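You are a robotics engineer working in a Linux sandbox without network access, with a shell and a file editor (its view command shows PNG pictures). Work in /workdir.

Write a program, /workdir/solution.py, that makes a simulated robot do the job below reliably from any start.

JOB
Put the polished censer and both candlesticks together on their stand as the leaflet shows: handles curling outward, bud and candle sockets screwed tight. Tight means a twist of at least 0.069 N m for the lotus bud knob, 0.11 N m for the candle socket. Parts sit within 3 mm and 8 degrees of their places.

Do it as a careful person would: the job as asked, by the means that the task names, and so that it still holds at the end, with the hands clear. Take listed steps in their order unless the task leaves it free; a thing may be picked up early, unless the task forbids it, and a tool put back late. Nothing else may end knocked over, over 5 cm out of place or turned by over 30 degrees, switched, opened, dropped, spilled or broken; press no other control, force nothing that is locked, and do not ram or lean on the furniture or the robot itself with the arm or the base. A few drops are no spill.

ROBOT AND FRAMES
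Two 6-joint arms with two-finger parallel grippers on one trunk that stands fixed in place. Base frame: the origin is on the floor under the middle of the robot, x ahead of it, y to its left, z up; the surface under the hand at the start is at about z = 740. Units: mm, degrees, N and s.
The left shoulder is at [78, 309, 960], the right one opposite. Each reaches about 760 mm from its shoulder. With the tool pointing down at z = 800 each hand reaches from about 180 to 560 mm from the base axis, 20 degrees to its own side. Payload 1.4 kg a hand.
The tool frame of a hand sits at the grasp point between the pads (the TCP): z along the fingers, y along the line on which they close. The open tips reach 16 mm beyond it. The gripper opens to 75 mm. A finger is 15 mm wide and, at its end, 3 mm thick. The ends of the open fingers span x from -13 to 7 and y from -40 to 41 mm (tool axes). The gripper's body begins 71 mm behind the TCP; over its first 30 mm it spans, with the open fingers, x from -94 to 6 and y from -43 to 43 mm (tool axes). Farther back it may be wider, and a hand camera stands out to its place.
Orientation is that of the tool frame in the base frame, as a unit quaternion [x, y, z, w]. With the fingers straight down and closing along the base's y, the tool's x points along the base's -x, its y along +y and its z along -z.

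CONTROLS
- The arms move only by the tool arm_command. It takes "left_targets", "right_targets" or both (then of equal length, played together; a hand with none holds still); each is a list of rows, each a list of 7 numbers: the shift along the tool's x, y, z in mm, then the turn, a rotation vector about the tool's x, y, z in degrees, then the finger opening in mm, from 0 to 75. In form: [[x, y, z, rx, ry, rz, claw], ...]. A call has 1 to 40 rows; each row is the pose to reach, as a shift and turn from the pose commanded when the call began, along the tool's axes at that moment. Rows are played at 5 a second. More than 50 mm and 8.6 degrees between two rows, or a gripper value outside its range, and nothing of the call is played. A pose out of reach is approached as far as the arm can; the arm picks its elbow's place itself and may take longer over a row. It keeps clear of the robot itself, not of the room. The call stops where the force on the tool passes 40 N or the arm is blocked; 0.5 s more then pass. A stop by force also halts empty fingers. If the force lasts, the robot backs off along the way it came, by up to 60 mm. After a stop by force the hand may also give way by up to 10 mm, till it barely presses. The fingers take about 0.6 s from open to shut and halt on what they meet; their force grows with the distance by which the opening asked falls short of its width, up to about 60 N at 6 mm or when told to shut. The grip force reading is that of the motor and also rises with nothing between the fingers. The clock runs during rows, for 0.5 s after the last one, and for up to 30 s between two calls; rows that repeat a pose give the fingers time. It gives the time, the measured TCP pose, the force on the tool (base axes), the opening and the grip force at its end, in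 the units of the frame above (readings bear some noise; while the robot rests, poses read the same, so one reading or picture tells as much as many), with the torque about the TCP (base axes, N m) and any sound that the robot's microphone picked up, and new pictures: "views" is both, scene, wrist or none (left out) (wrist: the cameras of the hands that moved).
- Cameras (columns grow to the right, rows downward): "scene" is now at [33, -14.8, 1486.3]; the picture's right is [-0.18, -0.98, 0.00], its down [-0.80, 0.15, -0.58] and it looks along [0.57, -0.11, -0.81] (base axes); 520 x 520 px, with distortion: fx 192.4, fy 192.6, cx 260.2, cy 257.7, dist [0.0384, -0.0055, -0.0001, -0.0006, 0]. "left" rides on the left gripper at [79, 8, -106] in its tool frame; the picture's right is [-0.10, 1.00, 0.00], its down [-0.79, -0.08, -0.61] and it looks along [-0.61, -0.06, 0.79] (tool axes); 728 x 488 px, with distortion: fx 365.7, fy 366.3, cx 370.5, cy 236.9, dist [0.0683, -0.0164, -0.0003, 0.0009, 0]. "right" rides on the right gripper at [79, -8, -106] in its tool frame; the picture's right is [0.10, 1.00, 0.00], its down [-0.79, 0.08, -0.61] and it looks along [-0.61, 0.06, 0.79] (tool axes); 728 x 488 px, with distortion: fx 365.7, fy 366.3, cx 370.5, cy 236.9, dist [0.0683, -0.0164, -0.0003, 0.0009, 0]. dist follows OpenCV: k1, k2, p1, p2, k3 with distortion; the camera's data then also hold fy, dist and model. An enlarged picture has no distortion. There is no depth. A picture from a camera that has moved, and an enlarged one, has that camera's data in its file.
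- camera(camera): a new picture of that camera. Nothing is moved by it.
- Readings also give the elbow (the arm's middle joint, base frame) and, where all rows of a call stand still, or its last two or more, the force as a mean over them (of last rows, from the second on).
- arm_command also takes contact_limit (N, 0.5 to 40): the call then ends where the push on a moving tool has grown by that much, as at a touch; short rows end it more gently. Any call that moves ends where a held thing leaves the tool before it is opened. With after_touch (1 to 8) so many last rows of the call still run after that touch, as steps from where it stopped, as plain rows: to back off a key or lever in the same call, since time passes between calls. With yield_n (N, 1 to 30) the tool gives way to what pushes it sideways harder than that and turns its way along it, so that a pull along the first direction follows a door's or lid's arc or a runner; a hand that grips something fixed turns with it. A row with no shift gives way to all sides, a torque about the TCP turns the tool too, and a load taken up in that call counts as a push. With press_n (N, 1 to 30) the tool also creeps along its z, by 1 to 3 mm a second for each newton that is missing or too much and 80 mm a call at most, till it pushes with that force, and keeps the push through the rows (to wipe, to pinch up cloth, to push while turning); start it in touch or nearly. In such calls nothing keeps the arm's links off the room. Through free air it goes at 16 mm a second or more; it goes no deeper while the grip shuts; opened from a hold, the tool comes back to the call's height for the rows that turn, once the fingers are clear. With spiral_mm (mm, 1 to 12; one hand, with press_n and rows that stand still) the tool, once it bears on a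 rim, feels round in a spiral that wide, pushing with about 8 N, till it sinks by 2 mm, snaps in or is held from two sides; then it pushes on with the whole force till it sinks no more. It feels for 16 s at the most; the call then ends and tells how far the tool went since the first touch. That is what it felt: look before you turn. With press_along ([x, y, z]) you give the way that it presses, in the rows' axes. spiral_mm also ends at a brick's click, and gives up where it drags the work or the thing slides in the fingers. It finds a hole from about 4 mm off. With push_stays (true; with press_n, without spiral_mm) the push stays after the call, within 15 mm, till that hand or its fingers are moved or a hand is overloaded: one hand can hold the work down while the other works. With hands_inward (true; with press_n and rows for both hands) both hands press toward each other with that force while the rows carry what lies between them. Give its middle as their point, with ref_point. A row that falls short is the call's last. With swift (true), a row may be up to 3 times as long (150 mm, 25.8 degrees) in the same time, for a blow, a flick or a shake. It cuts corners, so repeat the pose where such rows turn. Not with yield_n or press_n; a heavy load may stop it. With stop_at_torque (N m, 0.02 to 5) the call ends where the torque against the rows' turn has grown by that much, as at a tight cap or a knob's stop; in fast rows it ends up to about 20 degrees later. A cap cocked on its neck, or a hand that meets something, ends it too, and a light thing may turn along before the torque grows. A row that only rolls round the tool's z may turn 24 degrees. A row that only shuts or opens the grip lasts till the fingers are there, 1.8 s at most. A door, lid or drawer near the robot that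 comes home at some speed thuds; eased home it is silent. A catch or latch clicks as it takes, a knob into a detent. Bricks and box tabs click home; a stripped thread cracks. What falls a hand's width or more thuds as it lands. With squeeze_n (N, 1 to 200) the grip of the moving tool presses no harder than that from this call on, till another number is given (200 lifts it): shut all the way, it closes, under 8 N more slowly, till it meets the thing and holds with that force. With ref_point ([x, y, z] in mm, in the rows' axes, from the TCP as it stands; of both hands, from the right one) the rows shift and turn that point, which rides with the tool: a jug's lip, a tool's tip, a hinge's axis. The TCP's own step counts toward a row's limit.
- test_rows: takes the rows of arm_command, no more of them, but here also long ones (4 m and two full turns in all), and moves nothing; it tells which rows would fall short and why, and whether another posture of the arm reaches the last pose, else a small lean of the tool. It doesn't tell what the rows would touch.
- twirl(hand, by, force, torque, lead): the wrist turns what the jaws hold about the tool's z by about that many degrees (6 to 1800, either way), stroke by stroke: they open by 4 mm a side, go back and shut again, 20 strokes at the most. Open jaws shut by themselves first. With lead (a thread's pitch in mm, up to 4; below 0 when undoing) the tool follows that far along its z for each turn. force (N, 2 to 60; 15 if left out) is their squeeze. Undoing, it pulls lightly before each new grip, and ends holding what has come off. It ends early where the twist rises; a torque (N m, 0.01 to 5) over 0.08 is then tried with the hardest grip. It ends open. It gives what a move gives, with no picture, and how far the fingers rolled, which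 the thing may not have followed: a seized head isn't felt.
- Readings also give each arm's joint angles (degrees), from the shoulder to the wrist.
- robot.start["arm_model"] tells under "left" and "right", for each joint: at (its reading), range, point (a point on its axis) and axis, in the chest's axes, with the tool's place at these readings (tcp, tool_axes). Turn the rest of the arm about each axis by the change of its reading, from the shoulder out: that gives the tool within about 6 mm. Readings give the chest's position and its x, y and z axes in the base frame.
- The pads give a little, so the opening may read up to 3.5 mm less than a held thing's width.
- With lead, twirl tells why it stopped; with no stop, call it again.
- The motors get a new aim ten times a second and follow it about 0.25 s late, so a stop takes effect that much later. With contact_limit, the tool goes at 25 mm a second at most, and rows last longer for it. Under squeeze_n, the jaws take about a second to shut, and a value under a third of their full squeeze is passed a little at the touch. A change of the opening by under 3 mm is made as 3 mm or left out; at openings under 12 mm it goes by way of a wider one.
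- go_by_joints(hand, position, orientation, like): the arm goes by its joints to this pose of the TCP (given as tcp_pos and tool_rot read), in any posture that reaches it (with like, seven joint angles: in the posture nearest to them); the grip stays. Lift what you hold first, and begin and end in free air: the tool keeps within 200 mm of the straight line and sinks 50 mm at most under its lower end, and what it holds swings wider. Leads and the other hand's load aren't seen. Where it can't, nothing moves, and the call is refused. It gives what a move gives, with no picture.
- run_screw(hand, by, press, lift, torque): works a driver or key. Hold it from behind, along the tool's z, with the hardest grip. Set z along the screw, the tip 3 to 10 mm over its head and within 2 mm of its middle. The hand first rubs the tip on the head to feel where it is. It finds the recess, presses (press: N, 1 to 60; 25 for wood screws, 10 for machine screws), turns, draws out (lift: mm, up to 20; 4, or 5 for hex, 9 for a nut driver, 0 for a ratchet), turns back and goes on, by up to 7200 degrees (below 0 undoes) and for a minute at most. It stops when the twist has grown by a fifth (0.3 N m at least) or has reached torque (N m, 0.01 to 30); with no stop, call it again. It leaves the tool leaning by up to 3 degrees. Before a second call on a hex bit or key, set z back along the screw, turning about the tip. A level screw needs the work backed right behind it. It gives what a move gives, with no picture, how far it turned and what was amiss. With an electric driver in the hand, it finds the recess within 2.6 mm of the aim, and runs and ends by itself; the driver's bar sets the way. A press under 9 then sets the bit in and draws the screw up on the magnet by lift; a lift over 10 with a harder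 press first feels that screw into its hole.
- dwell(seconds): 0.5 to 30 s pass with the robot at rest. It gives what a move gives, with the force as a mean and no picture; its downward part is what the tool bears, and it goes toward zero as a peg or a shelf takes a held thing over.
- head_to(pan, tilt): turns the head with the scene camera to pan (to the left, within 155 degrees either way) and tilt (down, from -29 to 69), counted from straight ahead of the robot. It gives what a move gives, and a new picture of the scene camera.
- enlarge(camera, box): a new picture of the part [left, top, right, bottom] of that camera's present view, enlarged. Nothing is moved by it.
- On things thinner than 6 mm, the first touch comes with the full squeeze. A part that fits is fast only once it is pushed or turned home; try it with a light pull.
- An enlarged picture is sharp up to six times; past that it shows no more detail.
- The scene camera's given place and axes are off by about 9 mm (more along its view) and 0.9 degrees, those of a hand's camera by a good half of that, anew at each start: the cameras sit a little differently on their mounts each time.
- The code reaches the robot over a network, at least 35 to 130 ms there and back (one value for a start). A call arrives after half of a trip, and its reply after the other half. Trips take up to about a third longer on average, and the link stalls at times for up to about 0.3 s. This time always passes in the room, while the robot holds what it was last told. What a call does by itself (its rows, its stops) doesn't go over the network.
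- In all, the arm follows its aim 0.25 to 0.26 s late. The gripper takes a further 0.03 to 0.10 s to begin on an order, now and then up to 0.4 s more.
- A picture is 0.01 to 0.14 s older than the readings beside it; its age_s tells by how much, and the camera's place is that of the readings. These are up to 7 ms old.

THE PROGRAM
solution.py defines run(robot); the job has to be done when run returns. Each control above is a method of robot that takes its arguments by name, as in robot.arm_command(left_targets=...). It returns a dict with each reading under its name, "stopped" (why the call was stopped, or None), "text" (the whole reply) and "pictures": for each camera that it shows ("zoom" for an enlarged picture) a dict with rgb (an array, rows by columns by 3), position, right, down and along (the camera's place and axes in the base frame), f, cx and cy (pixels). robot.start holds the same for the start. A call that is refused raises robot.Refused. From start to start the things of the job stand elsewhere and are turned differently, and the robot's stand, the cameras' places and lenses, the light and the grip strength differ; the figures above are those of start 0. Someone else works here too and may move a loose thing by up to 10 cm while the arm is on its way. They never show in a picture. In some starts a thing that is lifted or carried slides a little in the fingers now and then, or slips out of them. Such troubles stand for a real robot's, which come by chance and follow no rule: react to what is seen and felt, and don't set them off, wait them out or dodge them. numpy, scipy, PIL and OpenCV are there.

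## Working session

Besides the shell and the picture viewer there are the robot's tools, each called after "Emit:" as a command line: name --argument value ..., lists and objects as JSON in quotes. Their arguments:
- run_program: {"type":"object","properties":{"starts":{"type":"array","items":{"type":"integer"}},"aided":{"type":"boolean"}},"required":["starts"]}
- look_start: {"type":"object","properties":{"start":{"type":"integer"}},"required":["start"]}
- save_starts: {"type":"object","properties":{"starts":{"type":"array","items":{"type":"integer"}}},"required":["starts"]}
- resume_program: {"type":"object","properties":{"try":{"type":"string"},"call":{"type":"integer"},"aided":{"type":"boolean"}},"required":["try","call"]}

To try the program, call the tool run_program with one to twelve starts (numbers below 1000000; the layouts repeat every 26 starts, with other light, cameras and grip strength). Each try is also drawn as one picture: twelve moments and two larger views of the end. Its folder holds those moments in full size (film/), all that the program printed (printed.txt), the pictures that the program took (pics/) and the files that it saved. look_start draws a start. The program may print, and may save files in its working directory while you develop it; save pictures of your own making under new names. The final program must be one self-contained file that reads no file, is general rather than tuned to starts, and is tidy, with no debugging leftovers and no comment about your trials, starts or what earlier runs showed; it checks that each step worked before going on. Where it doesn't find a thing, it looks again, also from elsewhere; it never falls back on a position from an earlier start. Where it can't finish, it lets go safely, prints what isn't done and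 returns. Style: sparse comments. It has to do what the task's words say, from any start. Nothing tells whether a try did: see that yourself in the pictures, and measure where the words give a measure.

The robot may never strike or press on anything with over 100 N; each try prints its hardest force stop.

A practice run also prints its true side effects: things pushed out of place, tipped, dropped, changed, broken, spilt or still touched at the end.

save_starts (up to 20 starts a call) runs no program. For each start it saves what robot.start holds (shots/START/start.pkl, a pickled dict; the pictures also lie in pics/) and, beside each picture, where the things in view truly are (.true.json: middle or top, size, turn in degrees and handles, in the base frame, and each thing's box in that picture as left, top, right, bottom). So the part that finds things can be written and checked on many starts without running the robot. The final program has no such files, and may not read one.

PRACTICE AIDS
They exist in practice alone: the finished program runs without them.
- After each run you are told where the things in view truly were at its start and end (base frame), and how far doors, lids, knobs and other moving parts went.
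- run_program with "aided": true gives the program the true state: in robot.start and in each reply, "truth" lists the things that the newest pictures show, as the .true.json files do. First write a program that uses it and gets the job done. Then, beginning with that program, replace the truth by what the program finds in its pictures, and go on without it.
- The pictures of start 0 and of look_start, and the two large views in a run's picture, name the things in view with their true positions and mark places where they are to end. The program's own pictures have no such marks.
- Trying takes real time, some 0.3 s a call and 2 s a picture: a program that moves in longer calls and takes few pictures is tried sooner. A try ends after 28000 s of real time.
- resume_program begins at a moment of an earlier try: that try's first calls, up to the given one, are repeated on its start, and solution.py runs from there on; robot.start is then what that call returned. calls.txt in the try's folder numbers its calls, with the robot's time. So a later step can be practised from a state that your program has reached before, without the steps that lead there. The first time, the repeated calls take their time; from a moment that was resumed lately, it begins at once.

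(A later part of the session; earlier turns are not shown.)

```bash
cd /workdir; cat src/e_world.py
```

```text
# ---------------------------------------------------------------- the work place

def finger_hull():
    z = np.r_[16, 14:-51:-4.]
    back = np.interp(z, [-50, -38, -13, 14, 16], [-95, -59, -29, -9.1, -4.6])
    front, outer = (np.interp(z, FINGER[:, 0], FINGER[:, i]) for i in (2, 4))
    grow = .06 * (16 - z)
    sides = np.full_like(z, 3.5), np.maximum(outer + 2 + grow, 4)
    return np.concatenate([np.c_[x, y, z] for x in (back - grow, (back + front) / 2, front + grow) for y in sides])


def box_hull(*spans):
    X = np.stack(np.meshgrid(*[np.linspace(a, b, int((b - a) / 22) + 2) for a, b in spans]), -1).reshape(-1, 3)
    return X[((X == X.min(0)) | (X == X.max(0))).any(1)]


FINGER_HULL = finger_hull()
HAND_HULL = np.r_[box_hull((-97, 8), (-50, 50), (-101, -71)), box_hull((-84, -4), (-40, 40), (-210, -120)),
                  box_hull((62, 95), (-22, 22), (-122, -92)), box_hull((10, 50), (-15, 15), (-130, -110))]


def clear_of_robot(hand, q, room):
    """Whether the hand keeps off the robot's pedestal, mast and shoulders."""
    x, y, z = np.moveaxis(apply(fk(hand, q), np.r_[HAND_HULL[::3], [(0, 40, 16), (0, -40, 16)]]), -1, 0)
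    shoulder = norm([x - 60, abs(y) - 300, np.maximum(z - 1000, 0)], axis=0)
    return (((x > 178 + room) | (z > 885 + room)) & (x > 30) & (shoulder > 105 + room)).all(-1)


class Relief:
    """The height of whatever stands on the table."""
    CELL, CORNER, SIZE = 2, np.array([-200, -1000]), np.array([700, 1000])

    def __init__(self, things):
        height = np.full(self.SIZE, TABLE, np.float32)
        for thing in things:
            X = apply(thing.T, thing.shape.skin)
            if thing.kind == 'leaflet':
                X = np.concatenate([X + d for d in product((-10, -6, 6, 10), (-10, -6, 6, 10), [10])])
            np.maximum.at(height, self.cells(X), X[:, 2])
        self.fine = cv2.dilate(height, np.ones((3, 3)))
        self.bare = cv2.erode(self.fine, np.ones((3, 3)))
        self.coarse = cv2.dilate(height, cv2.getStructuringElement(cv2.MORPH_ELLIPSE, (15, 15)))

    def cells(self, X):
        at = ((X[..., :2] - self.CORNER) / self.CELL).astype(np.int32).clip(0, self.SIZE - 1)
        return at[..., 0], at[..., 1]

    def above(self, X, height):
        return (X[..., 2] - height[self.cells(X)]).min(-1)

    def under_fingers(self, tools, gap, slack=False):
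        X = FINGER_HULL + np.multiply.outer(gap, [[0, .5, 0]])
        return self.above(apply(tools, np.concatenate([X, X * [1, -1, 1]], -2)), self.bare if slack else self.fine)

    def under_hand(self, tools):
        return self.above(apply(tools, HAND_HULL), self.coarse)


def parked(arm):
    return np.array([62. * arm.side, 0, 105, 70, 0, 0])


class Bench:
    """The things on the table, and the two arms that look at them and move among them."""

    def __init__(self, robot):
        self.robot, self.things, self.rng = robot, [], np.random.default_rng(0)
        self.arms = [Arm(robot, hand) for hand in SIDE]
        self.scene_error, self.top = None, None
        self.setbacks, self.lost_at = 0, np.array([450, 0, TABLE])

    def all(self, kind):
        return [t for t in self.things if t.kind == kind]

    def relief(self, without=()):
        return Relief([t for t in self.things if t not in without and all(t is not a.held for a in self.arms)])

    def on_top(self, X, border):
        return all(cv2.pointPolygonTest(self.top, (float(x), float(y)), True) > border for x, y in X[:, :2])

    def carry(self, thing, T):
        """Puts a thing at T, together with all that rests on it."""
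        change = T @ inv(thing.T)
        for other in self.things:
            if thing in other.chain():
                other.T = change @ other.T

    def settle(self):
        """Draws each seated part back toward its seat, so that the errors of fits do not add up."""
        for thing in sorted(self.things, key=lambda t: len(t.chain())):
            if thing.base:
                self.carry(thing, nudge(thing.T, .4 * between(thing.T, thing.base.T @ thing.place)))

    def missing(self, *kinds):
        return [kind for kind in kinds if len(self.all(kind)) < NEEDED[kind]]

    def forget(self, thing):
        self.lost_at = thing.centre
        self.things = [t for t in self.things if thing not in t.chain()]

    # ------------------------------------------------------------ moving

    def other(self, arm):
        return self.arms[arm is self.arms[0]]

    def travel(self, arm, goal):
        """Goes to these joint angles over everything on the table."""
        self.park(self.other(arm))
        self.swing(arm, goal)

    def swing(self, arm, goal):
        relief = self.relief()
        X = FINGER_HULL + [0, arm.gap / 2, 0]
        X = np.r_[X, X * [1, -1, 1], HAND_HULL]
        if arm.held:
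            X = np.r_[X, apply(arm.grip, arm.held.shape.rough)]
        near = norm(between(arm.tool, arm.true(goal)) * [1, 1, 0, 2, 2, 2]) < 25
        for level in range(760, 1200, 15):
            via = []
            for q in arm.q, goal:
                rise = max(0, level - apply(arm.true(q), X)[:, 2].min())
                high = arm.solve(shift(z=rise) @ arm.true(q))
                if margin(high) < 0 or high[2] < min(q[2], 30) - .1:
                    high = (q + np.array([0, -1, 0, 1, 0, 0]) * rise / 7).clip(LO + 2, HI - 2)
                via.append(high)
            if near or relief.above(apply(arm.true(np.linspace(*via, 60)), X), relief.coarse).min() > 22:
                break
        corners = np.array([arm.q, *via, goal])
        steps = between(arm.true(corners[:-1]), arm.true(corners[1:]))
        effort = np.max([norm(steps[:, :3], axis=1) / 32, norm(steps[:, 3:], axis=1) / 6.5,
                         abs(np.diff(corners, axis=0)).max(1) / 6.5], 0) * [1.6, 1, 1.6] + 1e-3
        at = np.r_[0, np.cumsum(effort)]
        n = int(at[-1]) + 4
        pace = np.cumsum(np.minimum(np.minimum(np.arange(n) + 1, n - np.arange(n)), 4) ** 1.5)
        arm.follow(np.array([np.interp(pace / pace[-1] * at[-1], at, joint) for joint in corners.T]).T)
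        arm.sync()

    def slide(self, arm, T, step=8):
        """Moves the tool along a straight line, slowing down at its end."""
        start = arm.tool
        d = between(start, T)
        n = int(max(norm(d[:3]), 2 * norm(d[3:])) / step * 1.5) + 2
        path = arm.solve(np.array([nudge(start, d * u) for u in 1 - np.linspace(1, 0, n + 1)[1:] ** 1.6]))
        if margin(path).min() < 0:
            raise Trouble(f'the {arm.hand} arm cannot reach that far')
        arm.follow(path)

    def withdraw(self, arm, rise):
        if margin(arm.solve(shift(z=np.linspace(0, rise, 6)) @ arm.tool)).min() > .5:
            self.slide(arm, shift(z=rise) @ arm.tool, 12)
        else:
            up = np.array([0, -1, 0, 1, 0, 0]) * rise / 7
            arm.follow(np.linspace(arm.q, (arm.q + up).clip(LO + 1, HI - 1), int(rise / 10) + 3)[1:])

    def park(self, *arms):
        for arm in arms:
            if norm(arm.q - parked(arm)) > 10:
                self.swing(arm, parked(arm))

    # ------------------------------------------------------------ looking

    def scene_view(self):
        whole = View(self.robot.head_to(pan=0, tilt=55)['pictures']['scene'])
        u = whole.project(np.array([(x, y, TABLE) for x in (170, 930) for y in (-620, 620)]))
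        lo, hi = np.maximum(u.min(0), 0), np.minimum(u.max(0), whole.size)
        cuts = [np.linspace(a, b, int((b - a) / whole.f / .5) + 2) for a, b in zip(lo, hi)]
        boxes_ = [[max(x0 - 3, 0), max(y0 - 3, 0), x1 + 3, y1 + 3] for (x0, x1), (y0, y1) in
                  product(*[zip(c, c[1:]) for c in cuts])]
        return View(stitch([self.robot.enlarge(camera='scene', box=[min(int(v), 520) for v in box])['pictures']['zoom']
                            for box in boxes_]))

    def survey(self):
        """Checks the known things with the scene camera and looks for the missing ones."""
        self.park(*self.arms)
        self.settle()
        view = self.scene_view()
        given = view.T
        if self.scene_error is None:
            self.things = find(view, [])
            cov, scatter = spread([6, 6, 9, .9, .9, .9]), 15
        else:
            view.T, cov, scatter = given @ self.scene_error, spread([2, 2, 2, .2, .2, .2]), 2
        known = [t for t in self.things if t.kind != 'leaflet']
        for thing in known:
            thing.cov = None if thing.base else level_cov(scatter, 3)
        fit(view, known, self.all('leaflet'), cov, (8, 4, 3, 3))
        self.scene_error = inv(given) @ view.T
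        for thing in known:
            if thing.home and thing.base:
                self.inspect(view, thing)
            elif thing.seen > 30 and not present(thing):
                self.follow_up(view, thing)
        self.things += find(view, self.things)
        blue = cv2.morphologyEx(view.mask('table'), cv2.MORPH_OPEN, np.ones((25, 25)))
        corners = [view.on_level(u, TABLE)[:2] for u in cv2.convexHull(cv2.findNonZero(blue))[:, 0]]
        self.top = np.array(corners, np.float32)
        return view

    def inspect(self, view, thing):
        """Checks that the uppermost part of a stack is still there, and fully down."""
        free = Body(thing.shape, thing.T, spread([.4, .4, 3, 2, 2, 2]))
        fit(view, [free], [t for t in self.things if t is not thing], reach=(10, 6, 3, 2))
        note('inspect', thing.kind, round(thing.seen), thing.score, thing.contrast, free.score, between(thing.T, free.T).round(1))
        if thing.seen > 100 and not any(t.base is thing for t in self.things):
            if not present(free, .25):
                self.forget(thing)
            elif (free.T - thing.T)[2, 3] > 2.8 and free.score > thing.score + .1:
                thing.sit(thing.base, inv(thing.base.T) @ free.T)

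    def follow_up(self, view, thing):
        """Forgets a thing that has gone, unless it is found nearby with its load."""
        group = [t for t in self.things if thing in t.chain()]
        others = [t for t in self.things if t not in group]
        if len(group) > 1:
            d = search(view, group, others, level_cov(45, 12), thing.centre, self.rng)
            self.carry(thing, nudge(thing.T, d, thing.centre))
            thing.cov = level_cov(5, 3)
            fit(view, group, others, reach=(10, 5, 3))
        if not present(thing):
            self.forget(thing)

    def look(self, arm, sought=None):
        """Takes a picture and fits the camera and the things to it; the sought thing may be farther off."""
        T, cov = arm.camera()
        view = View(self.robot.camera(camera=arm.hand)['pictures'][arm.hand], T)
        hand, far_hand = arm.bodies(), self.other(arm).bodies()
        things = [t for t in self.things if t not in hand + far_hand and t.kind != 'leaflet']
        self.settle()
        for thing in things:
            thing.score = thing.seen = thing.contrast = 0
        things = [t for t in things if len(outline(view, t, [], 20, view.f * .1).u)]
        view.trusted = False
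        if not things:
            return view
        ahead = np.array([T[:3, 3] + 200 * T[:3, 2]])
        J = pixel_rates(view, Outline(ahead[[0, 0]], None, np.eye(2), None, None), T[:3, 3])
        if np.sqrt(np.diag(J @ cov @ J.T).max()) > view.f / 70:
            view.T = nudge(T, -search(view, things, hand, cov, T[:3, 3], self.rng))
        before = {t: t.T for t in things}
        for thing in things:
            thing.cov = level_cov(*PLAY.get(thing.kind, (.25, 1)) if thing.base else (1.3, 1.2))
        for body in hand:
            body.T = view.T @ inv(T) @ body.T
        if sought in things and not sought.base:
            sought.cov = level_cov(2.5, 8 if tilt(sought.T) > 30 else 2)
            others = [t for t in things + hand if t is not sought]
            d = search(view, [sought], others, sought.cov, sought.centre, self.rng)
            sought.T = nudge(sought.T, d, sought.centre)
        cov = fit(view, things, hand + far_hand + self.all('leaflet'), cov, (14, 8, 4, 2.5, 2))
        view.trusted = sum(t.seen * (t.score + .25 * t.contrast - .47) for t in things) > 20
        for thing in things:
            if not (view.trusted and (thing.base or present(thing))):
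                thing.T = before[thing]
        if view.trusted:
            arm.learn(view.T, cov[:6, :6])
        view.T = arm.tool @ arm.mount
        return view

    def fit_held(self, arm, view, reach, sunk, pitch, cov):
        """The held thing as the picture shows it, starting from a guess at how it has slid."""
        thing, tool, pivot = arm.held, arm.tool, np.eye(6)
        pivot[:3, 3:] = np.radians(np.cross(apply(tool, arm.grip[:3, 3]) - apply(tool, PAD), np.eye(3)))
        body = Body(thing.shape, shift(z=-sunk) @ tool @ slipped(0, 0, pitch) @ arm.gripped, pivot @ cov @ pivot.T)
        fit(view, [body], [t for t in self.things + arm.bodies() if t is not thing], reach=reach)
        body.worth = body.seen * (body.score - .3)
        return body

    def look_at_held(self, arm, view):
        """Fits the held thing to the picture of its own hand; it may have slid in the fingers."""
        tool, turning = arm.tool, arm.held.kind != 'handle'
        reach = np.array([14, 8, 4, 2, 1]) * (view.f / view.local(arm.held.centre)[2] / 2.6) ** .5 + 1
        best = self.fit_held(arm, view, reach, 0, 0, spread((.9, .4, .9, 1, 1.5, 1), tool))
        sliding = spread((1, .4, 1, 1.5, 4 if turning else 1, 1.5), tool) + spread((0, 0, 3, 0, 0, 0))
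        slid = max((self.fit_held(arm, view, reach, sunk, pitch * turning, sliding)
                    for sunk, pitch in SLIPS[:1 if best.score > .5 else None]), key=lambda b: b.worth)
        note('fits', best.worth, best.score, between(arm.gripped, inv(tool) @ best.T).round(1), slid.worth, slid.score, between(arm.gripped, inv(tool) @ slid.T).round(1))
        if slid.seen > 110 and slid.worth > 1.25 * best.worth + 12:
            best, arm.gripped = slid, inv(tool) @ slid.T
        arm.held.T, arm.grip = best.T, inv(tool) @ best.T
        return best.score > .3 or best.seen < 110

    def viewpoint(self, arm):
        """Joint angles from which the other hand's camera sees the held thing across the fingers."""
        helper, relief, n = self.other(arm), self.relief(), 4000
        target = apply(arm.tool @ arm.grip, np.array([(0, 0, -25.), (0, 0, 0), (0, 0, 10)]))
        side, off, height, far, heading, lean = self.rng.uniform((0, -55, 12, 220, -35, -5), (2, 55, 50, 520, 35, 50), (n, 6)).T
        facing = rz(yaw(arm.tool) + 90 + 180 * np.floor(side) + off)
        eyes = shift(*target[0]) @ facing @ ry(height) @ shift(-far)
        tools = shift(*eyes[:, :3, 3].T) @ facing @ rz(heading) @ ry(180 - lean) @ shift(*-helper.mount[:3, 3])
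        x, y, z = apply(inv(tools @ helper.mount), target[:1])[:, 0].T
        q = helper.solve(tools)
        cost = (off / 20) ** 2 + (height / 35) ** 2 + (far / 300) ** 2 + (20 / margin(q)) ** 2
        cost[(margin(q) < 4) | (abs(x) > .6 * z) | (abs(y + .15 * z) > .25 * z)] = np.inf
        for i in np.argsort(cost)[:np.isfinite(cost).sum()]:
            apart = skeleton(helper.hand, np.linspace(helper.q, q[i], 8))[..., None, :] - skeleton(arm.hand, arm.q)
            blockers = [t for t in self.things + arm.bodies() if t is not arm.held]
            blockers += [Body(S, tools[i] @ shift(y=s * 37)) for s, S in FINGER_SHAPES.items()]
            if (norm(apart, axis=-1).min() > 150 and clear_of_robot(helper.hand, q[i], 15)
                    and min(relief.under_fingers(tools[i], 75), relief.under_hand(tools[i])) > 35
                    and not any(b.shape.hides(b.T, target + (0, 0, 3), eyes[i, :3, 3]).any() for b in blockers)):
                note('viewpoint', helper.hand, off[i], height[i], far[i], q[i].round())
                return q[i]
        return None

    def watch(self, arm):
        """Brings the other hand's camera to bear on the held thing, if it can."""
        helper, q = self.other(arm), self.viewpoint(arm)
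        if q is None:
            return False
        helper.opening = 75
        self.swing(helper, q)
        return self.look(helper).trusted

    def look_across(self, arm, base):
        """Measures the held thing against its base in the other hand's enlarged picture."""
        helper = self.other(arm)
        T = helper.tool @ helper.mount
        x, y, z = apply(inv(T), apply(arm.tool @ arm.grip, np.array([0, 0, 10])))
        centre, half = (370, 237) + 366 * np.array([x, y]) / z, 366 * 65 / z
        box = np.r_[centre - half, centre + half].clip(0, (728, 488) * 2)
        view = View(self.robot.enlarge(camera=helper.hand, box=box.astype(int).tolist())['pictures']['zoom'], T)
        reach = np.array([4, 2.4, 1.2, .6, .4]) * view.f / z
        stack = [t for t in self.things if t is not arm.held and base in t.chain()]
        for thing in stack:
            thing.cov = None
        fit(view, stack, arm.bodies(), spread((1.5, 1.5, .5, .1, .1, .1), T), reach)
        sliding = spread((3, .25, 3, 1, 5, 1), arm.tool)
        best = max((self.fit_held(arm, view, reach, *slip, sliding) for slip in SLIPS), key=lambda b: b.worth)
        note('across', base.score, best.score, best.seen, between(T, view.T).round(1), between(arm.grip, inv(arm.tool) @ best.T).round(1), across=(view, stack + [best], arm))
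        if min(base.score, best.score) > .35:
            arm.grip = arm.gripped = inv(arm.tool) @ best.T

    def calibrate(self, arm):
        """Looks at the table from several postures till the arm's errors are known."""
        centre = np.median([t.centre for t in self.things], 0) - ROOT[arm.hand][:3, 3]
        toward, mounted, good = np.degrees(np.arctan2(centre[1], centre[0])), False, 0
        relief = self.relief()
        for swing, reach, height, heading, lean in ((0, 240, 940, 0, 0), (12, 330, 910, -35, 8), (-8, 330, 900, 40, 8),
                                                    (5, 400, 890, 0, 22), (25, 260, 920, -20, 0),
                                                    (-20, 260, 930, 20, -5), (0, 200, 980, 0, -8)):
            T = shift(*ROOT[arm.hand][:2, 3]) @ rz(toward + swing * arm.side) @ shift(reach, 0, height)
            T = T @ rz(heading * arm.side) @ ry(180 - lean)
            if margin(arm.solve(T)) > 2 and min(relief.under_fingers(T, 75), relief.under_hand(T)) > 40:
                self.travel(arm, arm.solve(T))
                if not mounted:
                    mounted = arm.fit_mount(self.robot.enlarge(camera=arm.hand, box=[170, 130, 560, 390])['pictures']['zoom'])
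                good += mounted and self.look(arm).trusted
                if good == 4:
                    break
        if good < 2:
            raise Trouble(f'the {arm.hand} arm could not be calibrated')

    def hunt(self, kind):
        """Looks over the table with the hands' cameras till no thing of this kind is missing."""
        spots = sorted(product((300, 470, 640), range(-400, 401, 200)), key=lambda spot: norm(spot - self.lost_at[:2]))
        for i, (x, y) in enumerate([self.lost_at[:2]] * 4 + spots):
            arm = self.arms[i % 2 if i < 4 else int(y < 0)]
            toward, relief = np.degrees(np.arctan2(y - 300 * arm.side, x - 60)), self.relief()
            for lean, far in product((-25, -10, 5, 20)[::1 if i < 2 else -1], (290, 350)):
                camera = rz(toward + self.rng.uniform(-40, 40)) @ ry(180 - lean) @ arm.mount
                T = shift(x, y, TABLE) @ shift(*-camera[:3, 3]) @ camera @ shift(0, .25 * far, -far) @ inv(arm.mount)
                if (margin(arm.solve(T)) > 4 and clear_of_robot(arm.hand, arm.solve(T), 15)
                        and min(relief.under_fingers(T, 75), relief.under_hand(T)) > 40):
                    arm.opening = 75
                    self.travel(arm, arm.solve(T))
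                    self.things += find(self.look(arm), self.things, arm.bodies())
                    break
            if not self.missing(kind):
                return
        raise Trouble(f'a {kind} cannot be found')


# How far a part may have sunk and turned between the pads.
SLIPS = list(product((0, 5, 10), (0, -10, 10)))
PLAY = {'plinth': (.3, .6), 'bowl': (.5, 1.2), 'lid': (.4, 1), 'foot': (.45, 1), 'handle': (.6, 3)}


def slipped(x, z, pitch):
    """A change of a thing's place between the pads."""
    return shift(*PAD + (x, 0, z)) @ ry(pitch) @ shift(*-PAD)


def present(thing, bar=.55):
    return thing.score + .5 * thing.contrast > bar
```

```bash
cd /workdir; cat src/f_plan.py
```

```text
# ---------------------------------------------------------------- choosing grasps

# For each part: how low the fingertips reach on it, and its width for each heading of the hand.
GRASPS = {'stand': (20.3, {-90: 52, 90: 52}), 'plinth': (15.5, {0: 48, 90: 66}),
          'bowl': (58.5, dict.fromkeys(range(0, 180, 15), 54)), 'lid': (7, {0: 56}), 'bud': (3.5, {0: 21}),
          'handle': (22, {0: 6, 180: 6, 90: 14, -90: 14}), 'foot': (42, {0: 6}), 'stem': (22, {0: 24}), 'dish': (3.5, {0: 56}),
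          'socket': (8, {0: 22})}
WALL = shift(62.5)
KEEP_OFF = dict(foot=85, bowl=75, block=75, leaflet=0)
FINGERTIP = np.array([(6.1, 0, 14), (3.8, 0, 16), (-4.6, 0, 16), (-9.1, 0, 14)])
LAID = ROLLING | {'handle'}
SPARE, STOPOVER, EDGEWISE = 14, 5, 2


@cache
def grasps(kind):
    """Tool poses in the part's frame, by grasp and symmetric copy, and each grasp's width."""
    floor, widths = GRASPS[kind]
    found = []
    for heading, lean in product(widths, range(-135, 140, 5)):
        edgewise = kind == 'handle' and heading % 180 > 0
        least = {'stand': -10, 'foot': -55}.get(kind, -35)
        if not (abs(lean) > 30 if edgewise else kind in LAID or least <= lean < 70):
            continue
        # The fingertips must not reach past the side on which the part may be lying.
        G = ry(180 - lean) @ shift(*-PAD)
        tip, way = apply(G, FINGERTIP), np.sign(lean) * (kind in LAID and abs(lean) > 25)
        back = way * max((way * tip[:, 0]).max() - (1.2 if edgewise else 4.7 if kind == 'handle' else 7.3), 0)
        G = rz(heading) @ shift(-back, 0, floor - 5 * edgewise - tip[:, 2].min()) @ G
        G = shift(2.2) @ G if kind == 'handle' else G
        found.append((WALL @ G if kind == 'stand' else G, widths[heading]))
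    for a, b in product((0, 5, 10), (90, -90)) if kind in SCREWED else ():
        found.append((shift(*SHAPES[kind].mid) @ rz(a) @ rx(b) @ shift(*-PAD - (1, 0, 2.5)), SHAPES[kind].hi[2]))
    return symmetries(kind) @ np.array([G for G, _ in found])[:, None], np.array([width for _, width in found])


def lean_of(tools):
    return np.degrees(np.arctan2(-tools[..., 2, 0], -tools[..., 2, 2]))


def steep(tools, slack):
    return (tools[..., 2, 2] < -.4 + .04 * slack) & (abs(tools[..., 2, 1]) < .3 + .05 * slack)


def tool_costs(arm, tools, width, relief, rise, slack=False):
    """How awkward each tool pose is to reach from above; infinite where it cannot be done.

    Plans keep a reserve, which slack frees once the part is in the hand.
    """
    costs = np.full(tools.shape[:-2], np.inf)
    at = np.nonzero(steep(tools, slack))
    T, width = tools[at], np.broadcast_to(width, costs.shape)[at]
    q = arm.solve(np.array([T, shift(z=rise) @ T]))
    room, bend = margin(q).min(0), np.nan_to_num(q[..., 2]).min(0) - KINK
    ok = (room > 5 - 3 * slack) & (bend > 16 - 6 * slack)
    T, q, width, at = T[ok], q[0, ok], width[ok], tuple(i[ok] for i in at)
    cost = ((np.maximum(14 - room[ok], 0) / 6) ** 2 + (np.maximum(50 - bend[ok], 0) / 18) ** 2 + (q[:, 4] / 50) ** 2
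            + (q[:, 5] / 110) ** 2 + ((lean_of(T) - 12) / 30) ** 2 + (T[:, 2, 1] / .2) ** 2)
    for i in np.array_split(np.arange(len(T)), 1 + len(T) // 1000) if len(T) else ():
        shut, opened, wide = (relief.under_fingers(T[i], gap, slack) for gap in
                              (width[i], np.minimum(width[i] + SPARE, 75), width[i] + SPARE + 10))
        hand = relief.under_hand(T[i])
        clear = (np.minimum(shut, opened) > 1.5 - 1.5 * slack) & (hand > 8 - 4 * slack)
        clear &= clear_of_robot(arm.hand, q[i], 10 - 10 * slack)
        cost[i] += np.where(clear, (np.maximum(25 - hand, 0) / 12) ** 2 + 2 * (wide < 1.5), np.inf)
    costs[at] = cost
    return costs


def headroom(kind, T):
    """How far above its grasp the hand is clear of a part."""
    shape = SHAPES[kind]
    return max(25, .7 * shape.radius) if (tilt(T) > 30).any() else shape.hi[2] - GRASPS[kind][0] + 16


def site_costs(bench, kind, T, relief, rise=None):
    """Costs of a part at T, or at each of several like poses, by arm, grasp and copy."""
    G, widths = grasps(kind)
    tools, rise = T[..., None, None, :, :] @ G, rise or headroom(kind, T)
    costs = np.stack([tool_costs(arm, tools, widths[:, None], relief, rise) for arm in bench.arms], -3)
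    if kind == 'handle':
        costs += EDGEWISE * (widths[:, None] > 6)
    return costs + .4 * bench.setbacks * bench.rng.random(costs.shape[-3:])


def for_turning(costs):
    """Costs of the copies of a grasp as the middle of a stroke."""
    return np.mean([np.roll(costs, k, -1) for k in range(-2, 3)], 0)


def free_places(bench, kind, relief, barred, lying):
    """Poses in which a part could be set down on the table."""
    shape, places = SHAPES[kind], []
    radius = norm(shape.corners[:, :2], axis=1).max() + 12
    disc = radius * np.array([(0, 0, 0)] + [(r * np.cos(a), r * np.sin(a), 0) for r in (.5, 1) for a in np.arange(12) * .52])
    for x, y in product(np.arange(150, 600, 30), np.arange(-540, 541, 30)):
        X = disc + (x, y, TABLE)
        if relief.above(X, relief.coarse) > -1 and bench.on_top(X[:1], radius + 45) and not barred(kind, X[0]):
            places.append(shift(x, y))
    sides = FALLEN[kind][:1 if kind in ROUND else 3] if lying else [np.eye(4)]
    ways = [rz(a) @ side for side in sides for a in range(0, 360 if lying or kind not in ROUND else 1, 30)]
    poses = [resting(kind, P @ R @ shift(*-shape.mid)) for P in places for R in ways]
    return np.array([poses[i] for i in bench.rng.permutation(len(poses))[:160]]).reshape(-1, 4, 4)


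def landings(arm, kind, grip, width, places, relief, slack=False):
    """Tool poses that set a held part down, by place, spin and slant, with their costs.

    A part that rights itself may be let go a little aslant, and any part a little above the table.
    """
    slants = np.arange(-15, 16, 5) if kind in ROLLING | {'foot'} else np.zeros(1)
    tools = (places[:, None] @ symmetries(kind) @ inv(grip) @ shift(*PAD))[:, :, None] @ ry(slants) @ shift(*-PAD)
    costs = np.full(tools.shape[:3], np.inf)
    at = np.nonzero(steep(tools, slack))
    low = apply(tools[at] @ grip, SHAPES[kind].corners[::3])[..., 2].min(-1)
    lift = (low + 2.5 - apply(tools[at], FINGERTIP)[..., 2].min(-1)).clip(0, 3)
    tools[at] = shift(z=TABLE - low + lift) @ tools[at]
    costs[at] = tool_costs(arm, tools[at], width, relief, 25, slack) + .3 * (slants[at[2]] / 5) ** 2 + .2 * lift
    return tools, costs


def seat_costs(bench, kind, seat):
    costs = site_costs(bench, kind, seat.pose, bench.relief(), seat.depth + 25)
    if kind in SCREWED:
        costs = np.where(grasps(kind)[0][..., 2, 2] < -.72, for_turning(costs), np.inf)
    return 2 * costs.min(-1)


def near(stands, reserve=15, tools=np.zeros((0, 4, 4))):
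    """A test of whether a part is in the way of a stand, or of the hand, at one of these poses."""
    hull = apply(tools, np.r_[HAND_HULL, FINGER_HULL + (0, 37, 0), FINGER_HULL - (0, 41, 0)]).reshape(-1, 3)

    def barred(kind, X):
        local, size = abs(apply(inv(stands), X[None])[..., 0, :2]), SHAPES[kind].hi
        low = hull[hull[:, 2] < TABLE + size[2] + 10 + reserve]
        return ((local < SHAPES['stand'].hi[:2] + KEEP_OFF.get(kind, 55) + reserve).all(-1).any()
                or (norm((low - X)[:, :2], axis=1) < size[0] + 20 + reserve).any())
    return barred


def relief_at_turn(bench, thing):
    """The table as it will be when it is this part's turn, without the part."""
    built = bench.all('stand')
    for kind, (base, places, _) in STEPS.items():
        built += [Thing(kind, t.T @ T) for t in built if t.kind == base for T in places]
        if kind == thing.kind:
            break
    used = {t.kind for t in built} - {thing.kind}
    return Relief(built + [t for t in bench.things if t is not thing and t.kind not in used])


Move = namedtuple('Move', 'cost arm tool width places onward', defaults=(None, None))


def route(bench, thing, goal, barred, stopover=True):
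    """The first move of the best way to take a part to a goal, given as costs by arm and grasp.

    Without a goal, any place will do from which it can be taken later, upright if possible.
    """
    kind, relief = thing.kind, bench.relief([thing])
    start = site_costs(bench, kind, thing.T, relief)
    G, widths = grasps(kind)
    take = start.min(-1)

    def move(a, g, cost, *stop):
        return Move(take[a, g] + cost, bench.arms[a], G[g, start[a, g].argmin()], widths[g], *stop)

    total = take + (np.inf if goal is None else goal)
    a, g = np.unravel_index(total.argmin(), total.shape)
    best = move(a, g, np.inf if goal is None else goal[a, g])
    if best.cost < STOPOVER + 2 or not stopover:
        return best
    if kind == 'handle' and goal is not None:
        seats = [s for s in handle_stations(bench.things) if occupant(bench.things, s) in (None, thing)]
        there = site_costs(bench, kind, np.array([s.pose for s in seats]).reshape(-1, 4, 4), relief).min(-1)
        onward = STOPOVER + (there + goal).min((1, 2))
        hops = STOPOVER + (there[:, None] + there).min((2, 3))
        for _ in range(2):
            onward = np.minimum(onward, (hops + onward).min(1, initial=np.inf))
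        for seat, costs in zip(seats, there + onward[:, None, None]):
            a, g = np.unravel_index((take + costs).argmin(), take.shape)
            best = min(best, move(a, g, costs[a, g], seat), key=lambda m: m.cost)
        goal = np.minimum(goal, (there + onward[:, None, None]).min(0, initial=np.inf))
    for lying in [False] * (kind != 'handle') + [True] * (kind in LAID):
        if lying and (best.cost < 2 * STOPOVER + 5 or kind == 'handle' and thing.base):
            break
        places = free_places(bench, kind, relief, barred, lying)
        there = site_costs(bench, kind, places, relief_at_turn(bench, thing) if goal is None else relief).min(-1)
        if lying and kind in ROLLING:
            raising = abs(G[:, 0, 2, 2] + np.cos(np.radians(45))) < .05
            onward = 2 * STOPOVER + 4 + np.where(raising, there, np.inf).min((1, 2))
        else:
            onward = STOPOVER + (there + (0 if goal is None else goal)).min((1, 2))
        onward += norm(places[:, :2, 3] - thing.T[:2, 3], axis=1) / 250
        places, onward = (x[np.argsort(onward)[:60]] for x in (places, onward))
        for a, g in zip(*np.nonzero(take + onward.min(initial=np.inf) < best.cost)):
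            costs = landings(bench.arms[a], kind, inv(G[g, 0]), widths[g], places, relief)[1].min((1, 2)) + onward
            best = min(best, move(a, g, costs.min(), places, onward), key=lambda m: m.cost)
    return best


def next_move(bench, kind):
    """The part of this kind to take next, its move and the seat that it is meant for."""
    barred = near(bench.all('stand')[0].T)
    for seat in open_seats(bench.things, kind):
        goal = seat_costs(bench, kind, seat)
        loose = [t for t in bench.all(kind) if not t.home and occupant(bench.things, seat) in (None, t)]
        for stopover in False, True:
            moves = {t: route(bench, t, goal, barred, stopover) for t in loose}
            thing = min(moves, key=lambda t: moves[t].cost, default=None)
            if thing and moves[thing].cost < (np.inf if stopover else STOPOVER + 2):
                return thing, moves[thing], seat
    raise Trouble(f'no {kind} is within reach')


def rehearse(bench):
    """The cost of the hardest step, were the set built with the stand where it is."""
    trial, worst = copy(bench), 0
    trial.things = [t for t in bench.things if t.home or t.kind in ('block', 'leaflet', 'handle')]
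    for kind in STEPS:
        while seats := open_seats(trial.things, kind):
            seat = seats[0]
            cost = seat_costs(trial, kind, seat).min()
            if kind == 'handle' and any(not t.home for t in trial.all(kind)):
                try:
                    thing, move, seat = next_move(trial, kind)
                except Trouble:
                    return np.inf
                trial.things.remove(thing)
                cost = move.cost - 2 * STOPOVER
            part, worst = Thing(kind, seat.pose), max(worst, cost)
            part.base, part.home = seat.base, True
            trial.things.append(part)
    return worst


def stand_move(bench):
    """The next move toward a place for the stand at which each handle goes straight into its ear."""
    stand, loose = bench.all('stand')[0], loose_parts(bench)
    fixed, relief = bench.relief([stand, *loose]), bench.relief([stand])
    grid = product(range(340, 540, 20), range(-160, 161, 20), range(0, 180, 12))
    places = np.array([shift(x, y, TABLE) @ rz(a) for x, y, a in grid])
    plan = stand.shape.rough * [1.1, 1.35, 0]
    places = places[[bench.on_top(apply(T, stand.shape.corners[:4]), 25)
                     and fixed.above(apply(T, plan), fixed.coarse) > -1 for T in places]]

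    def costs(kind, T, rise=None):
        return site_costs(bench, kind, places @ T, fixed, rise).min(-1)

    def holding(T):
        return np.minimum(site_costs(bench, 'stand', T, relief), site_costs(bench, 'stand', T, fixed) + 3)

    take = np.min([site_costs(bench, 'handle', t.T, bench.relief([t, *loose])).min(-1) for t in bench.all('handle')], 0)
    total = sum((take.clip(0, 30) + 2 * costs('handle', shift(z=34) @ T, 60)).min((1, 2)) for T in STEPS['handle'][1])
    far = np.maximum(norm((places - stand.T)[:, :2, 3], axis=1) / 45, abs(wrap(yaw(places) - yaw(stand.T), 180)) / 27)
    total += 4 * (far > 1) + .2 * far + [3 * sum(near(T, 0)(t.kind, t.centre) for t in loose) for T in places]
    best, start = np.argsort(total)[:150], holding(stand.T)
    places, total = places[best], total[best]
    total += sum(costs('foot', shift(z=95) @ T, 30).min((1, 2)) for T in STEPS['foot'][1])
    end = holding(places)
    total = total[:, None, None] + start.min(-1) + end.min(-1)
    if np.isinf(total.min(initial=np.inf)):
        raise Trouble('there is no better place for the stand')
    i, a, g = np.unravel_index(total.argmin(), total.shape)
    (G, widths), stands = grasps('stand'), np.array([stand.T, places[i]])
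    tools = G[g, [start[a, g].argmin(), end[i, a, g].argmin()]]
    blocking = [t for t in loose if near(places[i], 0)(t.kind, t.centre)
                or np.isinf(tool_costs(bench.arms[a], stands @ tools, widths[g], Relief([t]), 25)).any()]
    if blocking:
        return clear_away(bench, blocking, near(stands, tools=stands @ tools))
    return stand, Move(total.min(), bench.arms[a], tools[0], widths[g], places[[i]], 0), None


def loose_parts(bench):
    return [t for t in bench.things if t.kind in STEPS and not t.base]


def clear_away(bench, things, barred):
    moves = {t: route(bench, t, None, barred) for t in things}
    thing = min(moves, key=lambda t: moves[t].cost, default=None)
    if not thing or np.isinf(moves[thing].cost):
        raise Trouble('nothing can be cleared away')
    return thing, moves[thing], None


def hemmed_in(bench):
    """The loose parts that will be hard to get at once the set has grown beside them."""
    def cost(thing, relief):
        return site_costs(bench, thing.kind, thing.T, relief).min()

    return [t for t in loose_parts(bench) if t.lifts < 2 and near(bench.all('stand')[0].T, 120)(t.kind, t.centre)
            and cost(t, relief_at_turn(bench, t)) > cost(t, bench.relief([t])) + 8]


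def with_room(bench, kind):
    """The next move for this kind of part or, where loose parts hinder it, a move that clears one of them away."""
    def without(things):
        trial = copy(bench)
        trial.things = [t for t in bench.things if t not in things]
        return next_move(trial, kind)

    with suppress(Trouble):
        return without([])
    hindering = [t for t in loose_parts(bench) if t.kind != kind]
    wanted, move, _ = without(hindering)
    for thing in sorted(hindering, key=lambda t: -norm(t.centre - wanted.centre)):
        if len(hindering) > 1:
            with suppress(Trouble):
                move = without(set(hindering) - {thing})[1]
                hindering.remove(thing)
    return clear_away(bench, hindering, near(bench.all('stand')[0].T, 40, wanted.T @ move.tool[None]))
```

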